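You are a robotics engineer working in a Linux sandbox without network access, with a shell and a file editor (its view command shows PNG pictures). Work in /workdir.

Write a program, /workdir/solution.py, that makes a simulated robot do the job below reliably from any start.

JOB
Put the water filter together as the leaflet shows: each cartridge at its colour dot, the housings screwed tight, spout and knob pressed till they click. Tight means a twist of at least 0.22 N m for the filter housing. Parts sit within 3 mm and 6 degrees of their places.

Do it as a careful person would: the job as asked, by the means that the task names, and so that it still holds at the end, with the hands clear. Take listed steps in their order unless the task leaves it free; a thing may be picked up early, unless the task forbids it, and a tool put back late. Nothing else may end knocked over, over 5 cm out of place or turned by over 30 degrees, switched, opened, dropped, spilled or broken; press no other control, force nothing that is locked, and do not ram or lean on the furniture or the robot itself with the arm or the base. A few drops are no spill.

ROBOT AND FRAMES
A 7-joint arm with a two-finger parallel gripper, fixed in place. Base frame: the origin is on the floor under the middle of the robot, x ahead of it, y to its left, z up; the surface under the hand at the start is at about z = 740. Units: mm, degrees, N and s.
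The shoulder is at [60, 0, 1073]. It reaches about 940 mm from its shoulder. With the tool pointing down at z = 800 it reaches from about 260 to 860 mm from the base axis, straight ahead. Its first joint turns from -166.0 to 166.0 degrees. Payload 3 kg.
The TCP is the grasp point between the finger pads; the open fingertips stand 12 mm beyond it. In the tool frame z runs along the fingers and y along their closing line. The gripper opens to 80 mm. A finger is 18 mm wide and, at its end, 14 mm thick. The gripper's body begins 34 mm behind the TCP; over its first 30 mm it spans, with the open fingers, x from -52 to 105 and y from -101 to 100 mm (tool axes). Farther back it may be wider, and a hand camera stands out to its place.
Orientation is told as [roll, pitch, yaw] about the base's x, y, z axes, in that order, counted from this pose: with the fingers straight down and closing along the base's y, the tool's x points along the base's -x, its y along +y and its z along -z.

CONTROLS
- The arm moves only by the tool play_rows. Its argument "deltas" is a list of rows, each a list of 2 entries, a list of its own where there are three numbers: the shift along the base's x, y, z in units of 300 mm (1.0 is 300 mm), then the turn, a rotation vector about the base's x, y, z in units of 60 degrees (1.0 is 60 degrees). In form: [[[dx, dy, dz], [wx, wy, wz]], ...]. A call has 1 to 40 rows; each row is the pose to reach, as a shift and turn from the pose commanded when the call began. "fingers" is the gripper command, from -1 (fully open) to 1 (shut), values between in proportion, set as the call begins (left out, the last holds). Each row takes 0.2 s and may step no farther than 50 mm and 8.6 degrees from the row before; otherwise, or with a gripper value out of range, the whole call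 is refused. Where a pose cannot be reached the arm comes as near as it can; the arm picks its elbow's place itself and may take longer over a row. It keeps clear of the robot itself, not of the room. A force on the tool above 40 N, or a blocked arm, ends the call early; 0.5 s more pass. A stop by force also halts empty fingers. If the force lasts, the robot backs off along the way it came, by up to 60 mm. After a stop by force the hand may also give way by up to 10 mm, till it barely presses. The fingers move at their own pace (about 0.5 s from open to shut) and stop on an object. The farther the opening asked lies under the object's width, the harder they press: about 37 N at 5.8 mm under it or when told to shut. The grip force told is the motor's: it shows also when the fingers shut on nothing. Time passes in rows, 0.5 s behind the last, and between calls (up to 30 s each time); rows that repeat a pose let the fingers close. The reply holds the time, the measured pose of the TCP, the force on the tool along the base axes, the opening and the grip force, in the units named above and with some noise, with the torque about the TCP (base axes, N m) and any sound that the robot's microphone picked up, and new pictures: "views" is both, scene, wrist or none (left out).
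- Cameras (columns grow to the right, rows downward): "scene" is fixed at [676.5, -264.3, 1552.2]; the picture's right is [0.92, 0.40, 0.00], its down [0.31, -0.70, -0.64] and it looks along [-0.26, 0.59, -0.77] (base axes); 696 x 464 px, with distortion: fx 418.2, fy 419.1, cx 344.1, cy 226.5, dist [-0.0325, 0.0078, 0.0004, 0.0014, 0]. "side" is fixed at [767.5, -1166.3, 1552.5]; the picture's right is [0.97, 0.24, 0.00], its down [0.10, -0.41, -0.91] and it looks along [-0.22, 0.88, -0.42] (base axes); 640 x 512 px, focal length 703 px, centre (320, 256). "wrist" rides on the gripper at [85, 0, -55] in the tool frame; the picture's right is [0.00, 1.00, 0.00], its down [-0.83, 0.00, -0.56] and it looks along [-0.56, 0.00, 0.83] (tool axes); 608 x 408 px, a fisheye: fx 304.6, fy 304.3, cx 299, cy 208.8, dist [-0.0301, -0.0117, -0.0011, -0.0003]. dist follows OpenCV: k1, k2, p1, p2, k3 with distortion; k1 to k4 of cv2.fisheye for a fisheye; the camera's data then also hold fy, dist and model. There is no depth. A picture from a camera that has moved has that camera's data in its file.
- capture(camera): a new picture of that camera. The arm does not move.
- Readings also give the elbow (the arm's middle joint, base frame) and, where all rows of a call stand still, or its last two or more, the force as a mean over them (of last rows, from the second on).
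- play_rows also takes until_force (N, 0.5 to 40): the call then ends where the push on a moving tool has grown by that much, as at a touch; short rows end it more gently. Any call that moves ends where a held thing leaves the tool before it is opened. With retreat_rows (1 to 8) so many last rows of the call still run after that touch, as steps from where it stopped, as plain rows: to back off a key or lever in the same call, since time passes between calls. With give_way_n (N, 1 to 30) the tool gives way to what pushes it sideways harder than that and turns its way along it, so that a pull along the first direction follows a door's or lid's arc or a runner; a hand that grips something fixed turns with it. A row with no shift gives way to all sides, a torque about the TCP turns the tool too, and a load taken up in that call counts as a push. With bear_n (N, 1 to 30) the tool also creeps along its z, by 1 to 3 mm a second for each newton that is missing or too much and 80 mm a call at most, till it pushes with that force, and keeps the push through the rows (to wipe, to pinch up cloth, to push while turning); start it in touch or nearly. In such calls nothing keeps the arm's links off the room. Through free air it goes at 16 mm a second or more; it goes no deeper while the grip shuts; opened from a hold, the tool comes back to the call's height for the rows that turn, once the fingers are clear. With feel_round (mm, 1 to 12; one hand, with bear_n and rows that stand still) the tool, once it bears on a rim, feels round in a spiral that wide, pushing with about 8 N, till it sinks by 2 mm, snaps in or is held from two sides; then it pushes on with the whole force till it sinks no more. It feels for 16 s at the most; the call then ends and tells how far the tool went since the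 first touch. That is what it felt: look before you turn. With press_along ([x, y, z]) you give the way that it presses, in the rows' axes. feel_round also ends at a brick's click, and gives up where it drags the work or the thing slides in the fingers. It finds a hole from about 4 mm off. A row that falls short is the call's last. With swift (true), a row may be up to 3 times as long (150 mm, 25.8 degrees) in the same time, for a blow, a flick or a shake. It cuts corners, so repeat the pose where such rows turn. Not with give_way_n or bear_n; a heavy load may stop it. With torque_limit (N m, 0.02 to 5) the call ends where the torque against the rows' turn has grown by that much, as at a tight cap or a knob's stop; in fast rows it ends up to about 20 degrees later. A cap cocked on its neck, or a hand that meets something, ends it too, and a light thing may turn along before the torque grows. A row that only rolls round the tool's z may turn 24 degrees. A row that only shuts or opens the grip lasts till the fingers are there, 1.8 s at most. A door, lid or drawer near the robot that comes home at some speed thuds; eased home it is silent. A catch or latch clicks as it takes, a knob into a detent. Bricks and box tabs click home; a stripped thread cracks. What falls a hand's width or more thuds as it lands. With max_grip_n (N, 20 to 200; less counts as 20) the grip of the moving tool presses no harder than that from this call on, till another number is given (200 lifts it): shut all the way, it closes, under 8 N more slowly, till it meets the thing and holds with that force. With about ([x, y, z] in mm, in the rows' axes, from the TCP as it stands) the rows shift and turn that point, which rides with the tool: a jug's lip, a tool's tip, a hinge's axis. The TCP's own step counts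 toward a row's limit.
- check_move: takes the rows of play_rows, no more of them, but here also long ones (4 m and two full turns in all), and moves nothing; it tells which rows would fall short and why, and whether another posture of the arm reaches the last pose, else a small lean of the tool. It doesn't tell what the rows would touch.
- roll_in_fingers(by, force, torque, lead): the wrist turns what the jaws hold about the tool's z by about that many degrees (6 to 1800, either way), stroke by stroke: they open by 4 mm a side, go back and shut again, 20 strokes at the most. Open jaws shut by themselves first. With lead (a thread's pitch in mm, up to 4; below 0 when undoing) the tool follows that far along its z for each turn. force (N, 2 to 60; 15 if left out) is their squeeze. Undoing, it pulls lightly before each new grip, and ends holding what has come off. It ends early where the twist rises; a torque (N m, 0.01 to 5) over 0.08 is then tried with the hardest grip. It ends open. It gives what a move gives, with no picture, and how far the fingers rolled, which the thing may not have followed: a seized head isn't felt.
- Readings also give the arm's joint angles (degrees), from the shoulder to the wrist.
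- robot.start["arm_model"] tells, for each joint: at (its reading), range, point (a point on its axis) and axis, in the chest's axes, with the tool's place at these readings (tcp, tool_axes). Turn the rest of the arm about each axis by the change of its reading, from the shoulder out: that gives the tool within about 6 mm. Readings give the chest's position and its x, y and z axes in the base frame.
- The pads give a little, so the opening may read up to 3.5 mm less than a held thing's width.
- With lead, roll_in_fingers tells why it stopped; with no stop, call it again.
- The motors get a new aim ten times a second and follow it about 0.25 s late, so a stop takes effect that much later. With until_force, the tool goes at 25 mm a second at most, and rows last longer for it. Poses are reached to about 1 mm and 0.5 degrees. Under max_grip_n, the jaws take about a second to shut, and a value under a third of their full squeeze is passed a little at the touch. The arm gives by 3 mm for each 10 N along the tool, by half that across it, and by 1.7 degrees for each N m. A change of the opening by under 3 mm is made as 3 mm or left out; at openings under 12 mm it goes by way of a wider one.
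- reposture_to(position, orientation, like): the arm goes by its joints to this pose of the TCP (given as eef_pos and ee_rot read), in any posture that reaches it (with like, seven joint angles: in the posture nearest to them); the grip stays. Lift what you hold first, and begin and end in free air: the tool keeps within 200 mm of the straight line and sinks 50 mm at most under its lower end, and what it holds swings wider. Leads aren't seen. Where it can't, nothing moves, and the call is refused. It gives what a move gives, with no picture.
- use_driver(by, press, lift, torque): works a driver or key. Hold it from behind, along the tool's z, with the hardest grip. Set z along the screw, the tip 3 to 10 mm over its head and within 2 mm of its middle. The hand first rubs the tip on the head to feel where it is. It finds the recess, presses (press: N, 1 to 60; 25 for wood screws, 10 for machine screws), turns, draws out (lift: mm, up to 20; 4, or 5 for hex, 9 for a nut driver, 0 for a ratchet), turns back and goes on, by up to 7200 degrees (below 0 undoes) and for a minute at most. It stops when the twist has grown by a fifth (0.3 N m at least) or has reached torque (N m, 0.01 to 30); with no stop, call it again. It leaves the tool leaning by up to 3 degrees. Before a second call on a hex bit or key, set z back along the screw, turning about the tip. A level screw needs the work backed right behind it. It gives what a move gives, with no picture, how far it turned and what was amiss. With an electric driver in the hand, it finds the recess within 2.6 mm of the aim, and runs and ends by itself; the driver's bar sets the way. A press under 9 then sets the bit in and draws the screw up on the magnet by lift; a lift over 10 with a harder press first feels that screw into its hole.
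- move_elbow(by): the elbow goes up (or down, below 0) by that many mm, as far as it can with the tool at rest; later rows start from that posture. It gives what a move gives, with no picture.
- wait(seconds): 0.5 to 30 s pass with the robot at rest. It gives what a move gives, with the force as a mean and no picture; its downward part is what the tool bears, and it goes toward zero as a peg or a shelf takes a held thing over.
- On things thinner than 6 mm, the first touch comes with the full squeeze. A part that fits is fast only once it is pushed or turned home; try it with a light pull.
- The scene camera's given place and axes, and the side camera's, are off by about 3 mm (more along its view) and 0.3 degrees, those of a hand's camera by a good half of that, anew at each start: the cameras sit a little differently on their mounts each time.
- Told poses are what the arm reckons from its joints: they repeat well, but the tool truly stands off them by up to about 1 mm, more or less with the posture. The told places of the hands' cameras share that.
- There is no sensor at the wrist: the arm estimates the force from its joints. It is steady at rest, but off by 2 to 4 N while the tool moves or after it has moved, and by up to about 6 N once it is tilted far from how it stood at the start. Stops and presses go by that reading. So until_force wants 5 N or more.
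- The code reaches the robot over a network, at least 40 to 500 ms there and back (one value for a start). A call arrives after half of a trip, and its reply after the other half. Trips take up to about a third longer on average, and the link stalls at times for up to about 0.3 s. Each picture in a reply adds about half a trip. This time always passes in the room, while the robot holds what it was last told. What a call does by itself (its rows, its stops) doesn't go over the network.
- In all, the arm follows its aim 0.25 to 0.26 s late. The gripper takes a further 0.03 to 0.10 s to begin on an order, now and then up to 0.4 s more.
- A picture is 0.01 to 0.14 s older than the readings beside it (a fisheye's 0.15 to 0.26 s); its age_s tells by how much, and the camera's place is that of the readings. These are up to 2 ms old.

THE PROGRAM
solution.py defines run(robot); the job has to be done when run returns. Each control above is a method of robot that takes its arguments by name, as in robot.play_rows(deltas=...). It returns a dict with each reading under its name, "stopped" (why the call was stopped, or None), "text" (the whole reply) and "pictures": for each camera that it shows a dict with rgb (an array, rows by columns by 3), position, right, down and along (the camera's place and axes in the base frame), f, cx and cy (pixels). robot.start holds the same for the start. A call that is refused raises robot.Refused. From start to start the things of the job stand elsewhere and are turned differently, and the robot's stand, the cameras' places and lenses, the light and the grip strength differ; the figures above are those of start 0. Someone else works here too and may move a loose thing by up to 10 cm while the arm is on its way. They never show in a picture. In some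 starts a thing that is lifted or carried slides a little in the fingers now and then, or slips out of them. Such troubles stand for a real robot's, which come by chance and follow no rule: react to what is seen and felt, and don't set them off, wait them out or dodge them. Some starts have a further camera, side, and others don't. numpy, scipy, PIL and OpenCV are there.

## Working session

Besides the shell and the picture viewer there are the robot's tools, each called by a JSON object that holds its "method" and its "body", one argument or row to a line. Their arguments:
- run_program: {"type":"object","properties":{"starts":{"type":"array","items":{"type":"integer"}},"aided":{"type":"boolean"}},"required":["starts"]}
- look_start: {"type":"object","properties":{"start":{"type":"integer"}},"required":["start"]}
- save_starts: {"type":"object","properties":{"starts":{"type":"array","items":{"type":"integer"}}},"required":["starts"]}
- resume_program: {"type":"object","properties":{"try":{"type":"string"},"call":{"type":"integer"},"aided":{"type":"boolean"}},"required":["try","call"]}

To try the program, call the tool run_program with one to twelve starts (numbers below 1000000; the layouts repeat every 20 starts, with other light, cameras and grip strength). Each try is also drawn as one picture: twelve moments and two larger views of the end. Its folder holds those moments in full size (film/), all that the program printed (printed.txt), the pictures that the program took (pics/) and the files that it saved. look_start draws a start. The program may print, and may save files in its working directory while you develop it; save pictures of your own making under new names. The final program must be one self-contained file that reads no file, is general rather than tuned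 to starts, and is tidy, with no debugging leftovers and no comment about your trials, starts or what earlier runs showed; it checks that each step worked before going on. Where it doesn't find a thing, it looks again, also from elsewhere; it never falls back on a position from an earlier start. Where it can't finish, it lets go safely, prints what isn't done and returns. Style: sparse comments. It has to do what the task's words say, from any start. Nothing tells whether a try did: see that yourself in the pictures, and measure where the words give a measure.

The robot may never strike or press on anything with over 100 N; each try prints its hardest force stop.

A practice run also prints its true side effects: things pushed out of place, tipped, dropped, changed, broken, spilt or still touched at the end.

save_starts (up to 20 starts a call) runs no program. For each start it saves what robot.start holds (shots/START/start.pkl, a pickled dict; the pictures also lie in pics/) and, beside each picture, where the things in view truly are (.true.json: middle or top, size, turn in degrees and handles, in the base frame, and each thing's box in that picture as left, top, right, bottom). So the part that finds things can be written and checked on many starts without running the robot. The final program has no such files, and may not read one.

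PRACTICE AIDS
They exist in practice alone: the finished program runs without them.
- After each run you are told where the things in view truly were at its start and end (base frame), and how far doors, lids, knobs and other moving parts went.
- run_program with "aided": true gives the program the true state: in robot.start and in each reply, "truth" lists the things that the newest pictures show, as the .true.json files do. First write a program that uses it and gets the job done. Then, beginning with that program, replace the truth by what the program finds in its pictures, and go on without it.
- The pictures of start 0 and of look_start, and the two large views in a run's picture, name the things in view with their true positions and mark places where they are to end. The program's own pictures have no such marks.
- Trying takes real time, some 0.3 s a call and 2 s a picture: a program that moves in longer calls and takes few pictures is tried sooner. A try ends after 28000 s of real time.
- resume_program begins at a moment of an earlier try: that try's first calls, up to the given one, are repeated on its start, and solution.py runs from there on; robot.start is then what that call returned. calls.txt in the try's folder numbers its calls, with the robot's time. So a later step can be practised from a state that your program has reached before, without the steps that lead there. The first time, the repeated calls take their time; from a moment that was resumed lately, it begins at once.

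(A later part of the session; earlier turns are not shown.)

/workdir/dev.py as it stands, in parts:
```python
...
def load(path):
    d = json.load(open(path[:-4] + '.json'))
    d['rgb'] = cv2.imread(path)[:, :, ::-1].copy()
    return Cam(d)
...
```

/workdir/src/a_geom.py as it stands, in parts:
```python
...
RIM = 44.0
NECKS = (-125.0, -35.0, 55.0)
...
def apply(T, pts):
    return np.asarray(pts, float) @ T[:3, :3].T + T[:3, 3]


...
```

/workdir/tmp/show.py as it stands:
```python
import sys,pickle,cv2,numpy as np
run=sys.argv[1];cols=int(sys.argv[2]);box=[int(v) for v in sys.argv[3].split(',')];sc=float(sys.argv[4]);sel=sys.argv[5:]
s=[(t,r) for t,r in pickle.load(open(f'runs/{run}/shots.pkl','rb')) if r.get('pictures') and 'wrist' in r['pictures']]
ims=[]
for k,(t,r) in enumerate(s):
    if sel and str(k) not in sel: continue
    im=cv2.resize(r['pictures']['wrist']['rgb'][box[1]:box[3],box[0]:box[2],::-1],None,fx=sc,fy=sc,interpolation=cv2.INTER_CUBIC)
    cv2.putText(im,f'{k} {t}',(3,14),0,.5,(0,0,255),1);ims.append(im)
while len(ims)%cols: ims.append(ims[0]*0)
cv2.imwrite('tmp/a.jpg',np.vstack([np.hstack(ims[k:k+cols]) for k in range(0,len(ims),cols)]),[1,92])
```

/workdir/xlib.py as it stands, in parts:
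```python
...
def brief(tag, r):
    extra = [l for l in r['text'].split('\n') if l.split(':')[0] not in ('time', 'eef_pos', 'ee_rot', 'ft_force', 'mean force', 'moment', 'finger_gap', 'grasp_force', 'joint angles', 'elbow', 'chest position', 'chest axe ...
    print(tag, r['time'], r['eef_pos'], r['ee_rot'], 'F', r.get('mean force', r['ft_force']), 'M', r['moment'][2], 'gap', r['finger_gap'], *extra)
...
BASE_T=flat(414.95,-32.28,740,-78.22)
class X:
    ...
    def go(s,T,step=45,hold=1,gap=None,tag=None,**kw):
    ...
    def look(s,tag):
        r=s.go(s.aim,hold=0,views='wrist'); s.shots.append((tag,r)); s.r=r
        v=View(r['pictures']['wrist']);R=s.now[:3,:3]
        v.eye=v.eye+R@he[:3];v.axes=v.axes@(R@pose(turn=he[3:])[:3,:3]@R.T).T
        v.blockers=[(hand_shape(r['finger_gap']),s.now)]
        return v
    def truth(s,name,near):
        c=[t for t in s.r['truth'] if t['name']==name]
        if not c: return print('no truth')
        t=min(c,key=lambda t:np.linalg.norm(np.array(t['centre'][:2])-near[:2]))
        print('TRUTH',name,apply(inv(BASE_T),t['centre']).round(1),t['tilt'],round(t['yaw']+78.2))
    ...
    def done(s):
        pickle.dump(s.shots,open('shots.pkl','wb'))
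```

```bash
cd /workdir; python3 tmp/show.py 011_start17 4 150,60,450,408 1.3 3 5 6 7; python3 -c "
import pickle
for t,r in pickle.load(open('runs/011_start17/shots.pkl','rb')): print(t,r['eef_pos'],r['ee_rot'],r['ft_force'],[(t['centre'],t['size'],t['tilt']) for t in r['truth'] if t['name']=='filter housing' and t['centre'][2]>810])
"
```

```text
cart [389.1, 90.1, 909.4] [0.2, -0.2, 11.8] [-0.8, 0.1, -1.4] []
cap near [363.8, 325.6, 792.3] [-0.3, -0.1, 84.0] [-0.3, 0.9, -0.1] []
cap over [389.2, 89.4, 909.5] [-0.3, -0.1, 11.9] [0.2, -0.1, -0.6] []
after [389.8, 89.5, 902.6] [-0.3, 0.8, 11.9] [-0.5, -0.1, -1.9] []
housing near [394.7, -292.1, 888.8] [0.1, -0.1, 0.0] [0.1, 1.2, 0.7] []
housing over [389.1, 90.6, 996.7] [0.0, 0.1, 12.0] [-0.8, 0.3, -0.5] [([389.0, 91.0, 950.0], [55.0, 55.0, 123.0], 0)]
low [388.7, 89.8, 921.4] [0.1, 0.1, 12.0] [-1.0, 0.8, -1.5] [([388.0, 90.0, 874.0], [55.0, 55.0, 123.0], 0)]
on [388.7, 90.0, 921.3] [-0.1, -0.3, 11.9] [-0.1, 0.0, -2.2] [([389.0, 90.0, 874.0], [55.0, 55.0, 123.0], 0)]
```

View /workdir/tmp/a.jpg

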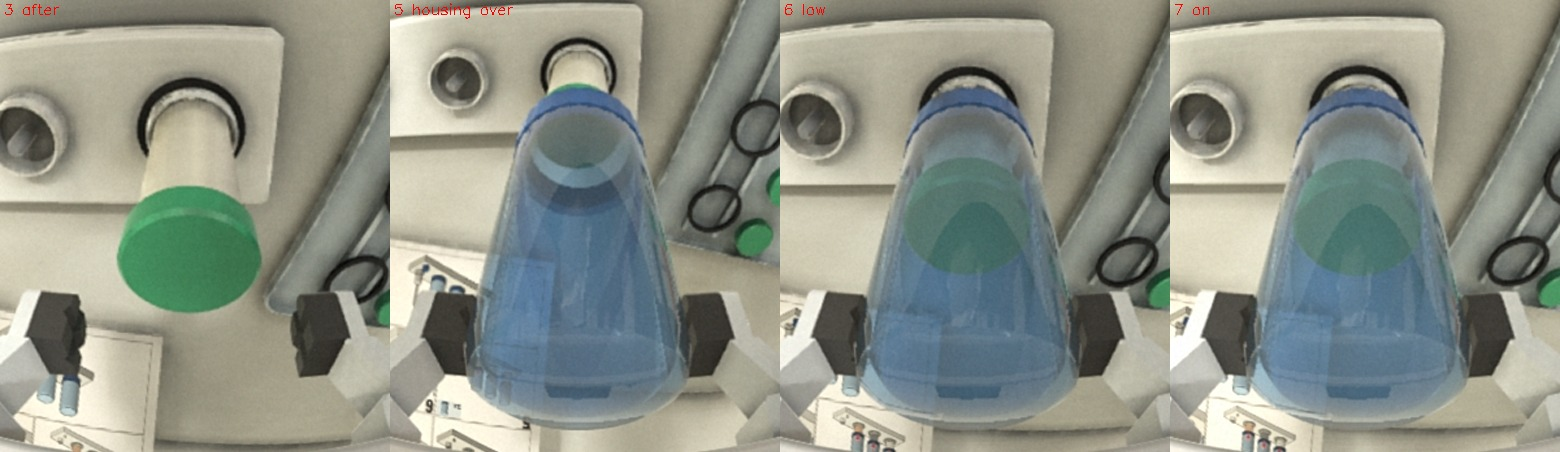

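```bash
cd /workdir; tail -1 runs/011_start17/calls.txt; cat > e9.py <<'E'
def run(robot):
    s=X(robot)
    neck=apply(BASE_T,(NECKS[0]-.3,-.2,RIM))
    s.go(s.aim,hold=6,bear_n=5,tag='bear5')
    s.go(s.aim,hold=6,bear_n=10,tag='bear10')
    s.go(s.aim,hold=6,bear_n=10,feel_round=2,tag='feel')
    s.go(s.aim,hold=10,bear_n=10,tag='bear10')
    s.look('on'); s.truth('filter housing',neck)
    s.done()
E
cat src/a_geom.py src/b_vision.py src/c_parts.py xlib.py e9.py > solution.py
```

```text
93 128.8 s play_rows
```

{"method": "resume_program", "body": {
  "try": "runs/011_start17",
  "call": 93,
  "aided": true
}}

```text
start 17: the program ran to its end; ended at 142 s after 5 calls; force stops 0; side effects: wf housing1 is still touched; picture: runs/012_start17/film.png
truly, at the start (base frame, mm): water filter base middle [423.0, -31.0, 767.0], turned -78.0 degrees; housing seal middle [306.0, 264.0, 754.0], turned -6.0 degrees; sediment cartridge middle [501.0, 370.0, 794.0], turned -6.0 degrees; cartridge cap middle [358.0, 325.0, 750.0], turned -6.0 degrees; housing seal middle [397.0, 255.0, 754.0], turned -6.0 degrees; carbon cartridge middle [318.0, 388.0, 794.0], turned -6.0 degrees; cartridge cap middle [450.0, 316.0, 750.0], turned -6.0 degrees; housing seal middle [489.0, 245.0, 754.0], turned -6.0 degrees; mineral cartridge middle [410.0, 379.0, 794.0], turned -6.0 degrees; cartridge cap middle [518.0, 309.0, 750.0], turned -6.0 degrees; spout trim ring middle [290.0, -385.0, 750.0], turned 0.0 degrees; filter housing middle [303.0, -292.0, 805.0], turned 0.0 degrees; filter housing middle [395.0, -292.0, 805.0], turned 0.0 degrees; filter housing middle [487.0, -292.0, 805.0], turned 0.0 degrees; swivel spout middle [476.0, -390.0, 828.0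], turned -90.0 degrees; valve knob middle [355.0, -385.0, 753.0], turned 0.0 degrees
truly, at the end (base frame, mm): water filter base middle [423.0, -31.0, 767.0], turned -78.0 degrees; housing seal middle [390.0, 90.0, 772.0], turned -78.0 degrees; sediment cartridge middle [389.0, 90.0, 820.0], turned -76.0 degrees; cartridge cap middle [389.0, 90.0, 867.0], turned -67.0 degrees; housing seal middle [404.0, 256.0, 754.0], turned -6.0 degrees; carbon cartridge middle [322.0, 389.0, 794.0], turned -6.0 degrees; cartridge cap middle [456.0, 317.0, 750.0], turned -6.0 degrees; housing seal middle [495.0, 246.0, 754.0], turned -6.0 degrees; mineral cartridge middle [414.0, 380.0, 794.0], turned -6.0 degrees; cartridge cap middle [524.0, 310.0, 750.0], turned -6.0 degrees; spout trim ring middle [290.0, -385.0, 750.0], turned 0.0 degrees; filter housing middle [303.0, -292.0, 805.0], turned 0.0 degrees; filter housing middle [389.0, 90.0, 841.0], turned 12.0 degrees; filter housing middle [487.0, -292.0, 805.0], turned 0.0 degrees; swivel spout middle [476.0, -390.0, 828.0], turned -90.0 degrees; valve knob middle [355.0, -385.0, 753.0], turned 0.0 degrees
bear5 132.5 [388.7, 89.9, 889.7] [-0.1, 0.1, 11.7] F [-2.91, -0.22, 4.46] M -0.02 gap 55.0 stops so far: 1, the hardest at 59 N
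bear10 134.5 [388.7, 89.9, 889.7] [-0.1, 0.1, 11.7] F [-4.4, -0.59, 8.96] M -0.04 gap 55.0 stops so far: 1, the hardest at 59 N
feel 138.8 [388.7, 89.9, 889.7] [0.0, -0.1, 12.1] F [-2.52, 0.79, 6.84] M -0.03 gap 55.0 the tool went since the first touch: [-0.1, 0.0, 0.0] stops so far: 1, the hardest at 59 N stopped in row 7: it sank and bears again, or is held from two sides; the commanded pose is now the measured one
bear10 141.5 [388.8, 89.9, 889.7] [0.0, -0.1, 12.0] F [-5.14, 0.09, 9.41] M -0.03 gap 55.0 stops so far: 1, the hardest at 59 N
TRUTH filter housing [-125.    -0.4  101. ] 0 90
```

```bash
cd /workdir; cat > e10.py <<'E'
def run(robot):
    s=X(robot)
    neck=apply(BASE_T,(NECKS[0]-.3,-.2,RIM))
    def turn(deg,**kw):
        n=int(np.ceil(abs(deg)/kw.pop('rate',12)))
        s.r=robot.play_rows(deltas=[[[0,0,0],[0,0,-deg*k/n/60]] for k in range(1,n+1)]+[[[0,0,0],[0,0,-deg/60]]]*2,**kw)
        s.aim=s.now; brief('turn',s.r); print('   j',s.r['joint angles'][6], s.r['moment'])
    turn(100,bear_n=5,torque_limit=.35)
    s.look('on'); s.truth('filter housing',neck)
    for k in range(8):
        s.go(s.aim,gap=63,hold=2)
        turn(-240,rate=20)
        s.go(s.aim,gap=0,hold=5,max_grip_n=200); print(s.r['grasp_force'])
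        turn(240,bear_n=5,torque_limit=.35)
        stop=s.r['stopped']
        s.look('on'); s.truth('filter housing',neck)
        if stop: break
    s.done()
E
cat src/a_geom.py src/b_vision.py src/c_parts.py xlib.py e10.py > solution.py
```

```text
(no output)
```

{"method": "resume_program", "body": {
  "try": "runs/012_start17",
  "call": 95,
  "aided": true
}}

```text
start 17: the program ran to its end; ended at 176 s after 17 calls; force stops 0; side effects: wf housing1 is still touched; picture: runs/013_start17/film.png
truly, at the start (base frame, mm): water filter base middle [423.0, -31.0, 767.0], turned -78.0 degrees; housing seal middle [306.0, 264.0, 754.0], turned -6.0 degrees; sediment cartridge middle [501.0, 370.0, 794.0], turned -6.0 degrees; cartridge cap middle [358.0, 325.0, 750.0], turned -6.0 degrees; housing seal middle [397.0, 255.0, 754.0], turned -6.0 degrees; carbon cartridge middle [318.0, 388.0, 794.0], turned -6.0 degrees; cartridge cap middle [450.0, 316.0, 750.0], turned -6.0 degrees; housing seal middle [489.0, 245.0, 754.0], turned -6.0 degrees; mineral cartridge middle [410.0, 379.0, 794.0], turned -6.0 degrees; cartridge cap middle [518.0, 309.0, 750.0], turned -6.0 degrees; spout trim ring middle [290.0, -385.0, 750.0], turned 0.0 degrees; filter housing middle [303.0, -292.0, 805.0], turned 0.0 degrees; filter housing middle [395.0, -292.0, 805.0], turned 0.0 degrees; filter housing middle [487.0, -292.0, 805.0], turned 0.0 degrees; swivel spout middle [476.0, -390.0, 828.0], turned -90.0 degrees; valve knob middle [355.0, -385.0, 753.0], turned 0.0 degrees
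truly, at the end (base frame, mm): water filter base middle [422.0, -30.0, 767.0], turned -78.0 degrees; housing seal middle [389.0, 90.0, 772.0], turned -78.0 degrees; sediment cartridge middle [388.0, 90.0, 820.0], turned -76.0 degrees; cartridge cap middle [388.0, 90.0, 867.0], turned -67.0 degrees; housing seal middle [404.0, 256.0, 754.0], turned -6.0 degrees; carbon cartridge middle [322.0, 389.0, 794.0], turned -6.0 degrees; cartridge cap middle [456.0, 317.0, 750.0], turned -6.0 degrees; housing seal middle [495.0, 246.0, 754.0], turned -6.0 degrees; mineral cartridge middle [414.0, 380.0, 794.0], turned -6.0 degrees; cartridge cap middle [524.0, 310.0, 750.0], turned -6.0 degrees; spout trim ring middle [290.0, -385.0, 750.0], turned 0.0 degrees; filter housing middle [303.0, -292.0, 805.0], turned 0.0 degrees; filter housing middle [388.0, 90.0, 835.0], turned 9.0 degrees; filter housing middle [487.0, -292.0, 805.0], turned 0.0 degrees; swivel spout middle [476.0, -390.0, 828.0], turned -90.0 degrees; valve knob middle [355.0, -385.0, 753.0], turned 0.0 degrees
turn 137.2 [389.3, 90.7, 888.8] [0.0, 0.1, -88.4] F [-0.74, 4.21, 3.88] M 0.02 gap 55.0 stops so far: 1, the hardest at 59 N
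   j 96.9 [-0.16, 0.08, 0.02]
TRUTH filter housing [-125.    -0.4  101. ] 0 -10
turn 143.2 [388.6, 90.0, 887.2] [-0.1, 0.0, 151.9] F [-0.86, 0.85, -1.08] M -0.03 gap 63.0 stops so far: 1, the hardest at 59 N
   j -128.6 [-0.09, -0.02, -0.03]
33.3
turn 150.8 [388.9, 89.6, 885.3] [0.0, -0.1, -88.1] F [-0.47, -2.21, 4.41] M -0.05 gap 54.6 stops so far: 1, the hardest at 59 N
   j 96.6 [-0.04, 0.06, -0.05]
TRUTH filter housing [-125.    -0.4   99. ] 0 109
turn 156.8 [388.3, 90.1, 882.6] [0.0, -0.1, 151.7] F [-0.54, -0.17, -1.09] M -0.07 gap 62.6 stops so far: 1, the hardest at 59 N
   j -129.5 [0.08, 0.13, -0.07]
33.8
turn 163.6 [389.0, 89.9, 880.8] [0.0, -0.2, -88.3] F [-1.43, 0.07, 3.92] M 0.02 gap 54.4 stops so far: 1, the hardest at 59 N
   j 97.2 [0.0, 0.14, 0.02]
TRUTH filter housing [-125.2   -1.4   97. ] 0 229
turn 168.9 [388.2, 89.8, 878.8] [-0.1, 0.1, 151.8] F [0.44, -0.39, -0.33] M -0.08 gap 63.4 stops so far: 1, the hardest at 59 N
   j -130.3 [0.09, 0.23, -0.08]
32.9
turn 175.7 [388.5, 90.6, 877.8] [0.0, 0.0, 8.4] F [0.4, -0.1, -0.5] M -0.2 gap 55.0 stops so far: 1, the hardest at 59 N stopped in row 14: the torque grew by the amount asked; the commanded pose is now the measured one
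   j 5.4 [-0.23, -0.14, -0.2]
TRUTH filter housing [-125.2   -1.4   95. ] 0 87
```

```bash
cd /workdir; ls; ls runs; cat src/a_geom.py src/b_vision.py src/c_parts.py
```

```text
dev.py
e10.py
e3.py
e4.py
e5.py
e6.py
e7.py
e8.py
e9.py
explore1.py
explore2.py
lib.py
pics
runs
shots
solution.py
src
start0
tmp
xlib.py
002_start12
003_start0
004_start17
004_start6
005_start17
006_start17
007_start17
008_start17
009_start17
010_start17
011_start17
012_start17
013_start17
"""Puts the water filter together in the order of its leaflet."""
from itertools import permutations

import cv2
import numpy as np
from scipy.ndimage import gaussian_filter1d
from scipy.spatial import ConvexHull
from scipy.spatial.transform import Rotation

TABLE = 740.0
TRAY = 4.0
SLAB = 30.0
RIM = 44.0
NECKS = (-125.0, -35.0, 55.0)
BOSS = (135.0, 20.0, 52.0)
STEM = (143.0, -26.0, 42.0)
UP = np.array([0.0, 0.0, 1.0])


# ---------------------------------------------------------------- geometry

def pose(p=(0, 0, 0), turn=(0, 0, 0)):
    T = np.eye(4)
    T[:3, :3] = Rotation.from_rotvec(turn, degrees=True).as_matrix()
    T[:3, 3] = p
    return T


def flat(x, y, z, yaw=0.0):
    return pose((x, y, z), (0, 0, yaw))


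def tool_pose(p, yaw, lean=0.0):
    """Fingers down; at yaw 0 the camera looks along +x, and a lean tips the hand toward the camera."""
    return flat(*p, yaw) @ pose(turn=(0, 180 - lean, 0))


def shifted(T, d):
    return pose(d) @ T


def apply(T, pts):
    return np.asarray(pts, float) @ T[:3, :3].T + T[:3, 3]


inv = np.linalg.inv


def unit(v):
    return v / (np.linalg.norm(v, axis=-1, keepdims=True) + 1e-12)


def wrap(deg):
    return (deg + 180) % 360 - 180


def heading(v):
    return np.degrees(np.arctan2(v[1], v[0]))


def angle(u, v):
    return np.degrees(np.arccos(np.clip(unit(u) @ unit(v), -1, 1)))


def circle(r, z, n=48):
    a = np.arange(n) * 2 * np.pi / n
    return np.c_[r * np.cos(a), r * np.sin(a), np.full(n, float(z))]


class Convex:
    def __init__(self, verts):
        self.verts = np.asarray(verts, float)
        self.planes = np.unique(ConvexHull(self.verts).equations.round(5), axis=0)
        self.mid = self.verts.mean(0)
        self.radius = np.linalg.norm(self.verts - self.mid, axis=1).max()

    def hides(self, eye, pts, grow=0.0):
        """Which lines from the eye to the points pass through this solid."""
        d = pts - eye
        out = np.zeros(len(pts), bool)
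        near = np.linalg.norm(np.cross(unit(d), self.mid - eye), axis=1) < self.radius + grow
        if near.any():
            rate = d[near] @ self.planes[:, :3].T
            rate[np.abs(rate) < 1e-9] = 1e-9
            t = (grow - self.planes[:, 3] - self.planes[:, :3] @ eye) / rate
            enter = np.where(rate < 0, t, 0).max(1)
            out[near] = enter < np.where(rate > 0, t, 1).min(1).clip(max=1)
        return out

    def outline(self, eye, spacing):
        """Points of the silhouette, with tangents and outward directions."""
        along = unit(self.mid - eye)
        u = unit(np.cross(along, (0.3, 0.5, 0.81)))
        d = self.verts - eye
        image = np.c_[d @ u, d @ np.cross(along, u)] / (d @ along)[:, None]
        loop = self.verts[cv2.convexHull((1e3 * image).astype(np.float32), returnPoints=False)[:, 0]]
        loop = np.vstack([loop, loop[:1]])
        s = np.r_[0, np.cumsum(np.linalg.norm(np.diff(loop, axis=0), axis=1))]
        at = np.arange(0, s[-1], spacing)
        pts, ahead, behind = (np.stack([np.interp((at + k) % s[-1], s, c) for c in loop.T], 1) for k in (0, 0.7, -0.7))
        return pts, unit(ahead - behind), unit(pts - self.mid)


def lathe(profile, at=(0, 0, 0)):
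    return Convex(np.vstack([circle(r, z) for r, z in profile]) + at)


def box(xs, ys, zs):
    return Convex([(x, y, z) for x in xs for y in ys for z in zs])


class Shape:
    """Convex solids, each with the colour cue that shows its outline, and round holes (centre, radius, depth)."""

    def __init__(self, solids, holes=(), hole_cue='light', hollow=False):
        self.solids, self.holes, self.hole_cue, self.hollow = solids, holes, hole_cue, hollow
        self.verts = np.vstack([s.verts for s, _ in solids])
        self.height = self.verts[:, 2].max()

    def hides(self, eye, pts, grow=0.0, skip=None):
        out = np.zeros(len(pts), bool)
        for solid, _ in self.solids:
            if solid is not skip:
                out |= solid.hides(eye, pts, grow)
        return out

    def contour(self, eye, spacing):
        """Visible edges as (cue, points, tangents, directions in which the cue falls)."""
        parts = []
        for solid, cue in self.solids:
            if cue:
                pts, tangent, out = solid.outline(eye, spacing)
                keep = ~self.hides(eye, pts, 0.2, skip=solid)
                parts.append((cue, pts[keep], tangent[keep], out[keep]))
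        for centre, r, depth in self.holes:
            radial = circle(1, 0, max(14, int(2 * np.pi * r / spacing)))
            pts = centre + r * radial
            if depth:
                pts[radial @ (eye - centre) < r, 2] -= depth
            if eye[2] > centre[2]:
                parts.append((self.hole_cue, pts, np.cross(UP, radial), -radial))
        return parts


# ---------------------------------------------------------------- pictures

CUES = {'light': (1 / 3, 1 / 3, 1 / 3), 'dark': (-1 / 3, -1 / 3, -1 / 3), 'orange': (0.7, 0, -0.7),
        'green': (-0.7, 1, -0.3), 'blue': (-1, 0, 1)}


class View:
    def __init__(self, pic, white=None):
        self.eye = np.array(pic['position'], float)
        self.axes = np.array([pic['right'], pic['down'], pic['along']], float)
        self.f = np.array([pic['f'], pic.get('fy', pic['f'])], float)
        self.c = np.array([pic['cx'], pic['cy']], float)
        self.dist = np.array(pic.get('dist', np.zeros(5)), float)
        self.fisheye = pic.get('model') == 'fisheye'
        rgb = np.asarray(pic['rgb'], np.float32)
        grey = rgb.mean(2)
        lo, hi = np.percentile(grey, (60, 90))
        self.white = np.median(rgb[(grey >= lo) & (grey <= hi)], axis=0)
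        tint = self.white if white is None else white * self.white.mean() / white.mean()
        self.rgb = (rgb / tint).astype(np.float32)
        self.size = np.array(grey.shape[::-1])
        self.blockers = []
        self.gradients = {}

    def project(self, pts):
        q = (pts - self.eye) @ self.axes.T
        x, y, z, k = q[..., 0], q[..., 1], q[..., 2], self.dist
        if self.fisheye:
            r = np.hypot(x, y) + 1e-9
            t = np.minimum(np.arctan2(r, z), 1.5)
            t2 = t * t
            s = t * (1 + t2 * (k[0] + t2 * (k[1] + t2 * (k[2] + t2 * k[3])))) / r
            u, v = x * s, y * s
        else:
            x, y = x / np.maximum(z, 1), y / np.maximum(z, 1)
            r2 = np.minimum(x * x + y * y, 2)
            s = 1 + r2 * (k[0] + r2 * (k[1] + r2 * k[4]))
            u = x * s + 2 * k[2] * x * y + k[3] * (r2 + 2 * x * x)
            v = y * s + k[2] * (r2 + 2 * y * y) + 2 * k[3] * x * y
        return np.stack([u, v], -1) * self.f + self.c

    def inside(self, px, margin=3):
        ok = ((px > margin) & (px < self.size - 1 - margin)).all(-1)
        return ok & (np.linalg.norm(px - self.c, axis=-1) < 0.49 * self.size[0] - margin) if self.fisheye else ok

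    def visible(self, pts, others=()):
        ok = self.inside(self.project(pts))
        for shape, T in [*self.blockers, *others]:
            if not shape.hollow:
                back = inv(T)
                ok &= ~shape.hides(apply(back, self.eye), apply(back, pts + 2.5 * unit(self.eye - pts)), 0.5)
        return ok

    def sample(self, px, image=None):
        px = np.asarray(px, np.float32)
        grid = px.reshape(-1, px.shape[-2], 2)
        out = cv2.remap(self.rgb if image is None else image, grid[..., 0], grid[..., 1], cv2.INTER_LINEAR)
        return out.reshape(*px.shape[:-1], -1)

    def scale(self, p):
        """Pixels to the millimetre at a point."""
        return self.f[0] / np.linalg.norm(p - self.eye)

    def normals(self, pts, tangent, out):
        px = self.project(pts)
        t = unit(self.project(pts + 0.1 * tangent) - px)
        n = np.stack([t[..., 1], -t[..., 0]], -1)
        return px, t, n * np.sign(((self.project(pts + 0.1 * out) - px) * n).sum(-1, keepdims=True))


def edges(view, shape, T, reach, others=()):
    """For each visible model point the best edge within reach (px): model point, edge pixel, normal, strength."""
    found = []
    steps = np.arange(-reach - 2.5, reach + 2.51, 0.5)
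    spacing = np.clip(3 / view.scale(T[:3, 3]), 1.2, 5)
    for cue, local, tangent, out in shape.contour(apply(inv(T), view.eye), spacing):
        pts = apply(T, local)
        keep = view.visible(pts, others)
        if not keep.any():
            continue
        px, t, n = view.normals(pts[keep], tangent[keep] @ T[:3, :3].T, out[keep] @ T[:3, :3].T)
        line = px[:, None] + steps[:, None] * n[:, None]
        colour = sum(view.sample(line + k * t[:, None]) for k in (-1, 0, 1)) / 3
        slope = -2 * gaussian_filter1d(colour, 1.3, axis=1, order=1)[:, 4:-4]
        g = np.linalg.norm(slope, axis=2) / 1.7 if cue == 'any' else slope @ np.array(CUES[cue])
        s = steps[4:-4]
        peak = (g[:, 1:-1] >= g[:, :-2]) & (g[:, 1:-1] > g[:, 2:])
        merit = np.where(peak, np.sqrt(g[:, 1:-1].clip(0)) * np.exp(-0.5 * (s[1:-1] / reach) ** 2), 0)
        i, r = merit.argmax(1) + 1, np.arange(len(px))
        a, b, c = g[r, i - 1], g[r, i], g[r, i + 1]
        offset = s[i] + np.clip(0.25 * (a - c) / np.minimum(a - 2 * b + c, -1e-9), -0.5, 0.5)
        found.append((local[keep], px + offset[:, None] * n, n, np.where(merit.max(1) > 0, b, 0)))
    if not found:
        return np.zeros((0, 3)), np.zeros((0, 2)), np.zeros((0, 2)), np.zeros(0)
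    return [np.concatenate(column) for column in zip(*found)]


def edge_weight(strength):
    return np.clip((strength - 0.008) / 0.03, 0, 1)


def solve(misfit, x, sigma, weight, softness):
    """Robust Gauss-Newton steps on pixel misfits, with a prior of width sigma round zero."""
    free = np.flatnonzero(sigma)
    for _ in range(4):
        r = misfit(x)
        J = np.stack([(misfit(x + 0.01 * np.eye(len(x))[k]) - r) / 0.01 for k in free], 1)
        w = weight / (1 + (r / softness) ** 2) / max(1.0, softness) ** 2
        prior = 1 / sigma[free] ** 2
        x = x.copy()
        x[free] -= np.linalg.solve(J.T @ (w[:, None] * J) + np.diag(prior), J.T @ (w * r) + prior * x[free])
    return x


def fit(views, shape, T0, sigma, pivot=(0, 0, 0), others=(), reaches=(5, 3, 2, 1.5)):
    """Refines a pose (sigma: shifts and turns in its own axes). Also gives the share of the outline that was seen."""
    before, after = T0 @ pose(pivot), inv(pose(pivot))
    x, sigma = np.zeros(6), np.array(sigma, float)

    def placed(x):
        return before @ pose(x[:3], x[3:]) @ after

    def misfit(x):
        T = placed(x)
        return np.concatenate([((v.project(apply(T, m[0])) - m[1]) * m[2]).sum(1) for v, m in zip(views, seen)])

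    for reach in reaches:
        seen = [edges(v, shape, placed(x), reach, others) for v in views]
        weight = edge_weight(np.concatenate([m[3] for m in seen]))
        if len(weight) < 10:
            return T0, 0.0
        x = solve(misfit, x, sigma, weight, reach / 3)
    return placed(x), float(np.mean(weight * (np.abs(misfit(x)) < 1.0)))


# ---------------------------------------------------------------- the parts

def pipe(a, b, r):
    a, b = np.array(a, float), np.array(b, float)
    turn = Rotation.align_vectors([b - a], [UP])[0].as_matrix()
    ring = circle(r, 0, 16) @ turn.T
    return Convex(np.vstack([a + ring, b + ring]))


def cartridge(cue):
    return Shape([(lathe([(17.5, 0), (18.5, 1), (18.5, 98.5), (17, 100)]), cue)], [((0, 0, 100), 6.0, 0)])


GOOSENECK = [(0, 0, 54)] + [(27 - 27 * np.cos(a), 0, 131 + 27 * np.sin(a)) for a in np.linspace(0, np.pi, 7)] + [(54, 0, 114)]
SHAPES = {
    'seal': Shape([(lathe([(27.5, 0), (28, 0.5), (28, 3.5), (27.5, 4)]), 'dark')], [((0, 0, 4), 24, 4)], 'dark', hollow=True),
    'sediment': cartridge('any'),
    'carbon': cartridge('dark'),
    'mineral': cartridge('orange'),
    'cap': Shape([(lathe([(21.6, 0), (21.6, 10.6), (20.1, 12.2)]), 'green')]),
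    'housing': Shape([(lathe([(28.4, 0), (28.4, 18)]), 'blue'), (lathe([(27.3, 17), (26.6, 117), (21.5, 122.5)]), 'any')]),
    'knob': Shape([(lathe([(12.7, 0), (12.7, 17.5), (11.2, 19)]), 'blue')]),
    'trim': Shape([(lathe([(17.8, 0), (17.8, 7.8), (14.2, 12)]), 'any')], [((0, 0, 12), 11.6, 0)], 'any'),
    'spout': Shape([(lathe([(13, 16), (13, 46), (5, 54)]), 'any')]
                   + [(pipe(a, b, 5), 'any') for a, b in zip(GOOSENECK, GOOSENECK[1:])]),
}
BASE = Shape([(lathe([(3.4, SLAB), (3.4, STEM[2] - 1.5), (2.2, STEM[2])], (*STEM[:2], 0)), 'orange')],
             [((x, 0, RIM), 19.9, 0) for x in NECKS] + [(BOSS, 6.4, 0)], hollow=True)


def hand_shape(gap):
    g = gap / 2
    solids = [box((-10, 10), (s * (g - 1), s * (g + 15)), (-12, 12.5)) for s in (1, -1)]
    solids += [box((-12, 12), (s * g, s * (g + 28)), (-34, -12)) for s in (1, -1)]
    return Shape([(s, None) for s in solids + [box((-28, 28), (-101, 101), (-100, -35))]])
```

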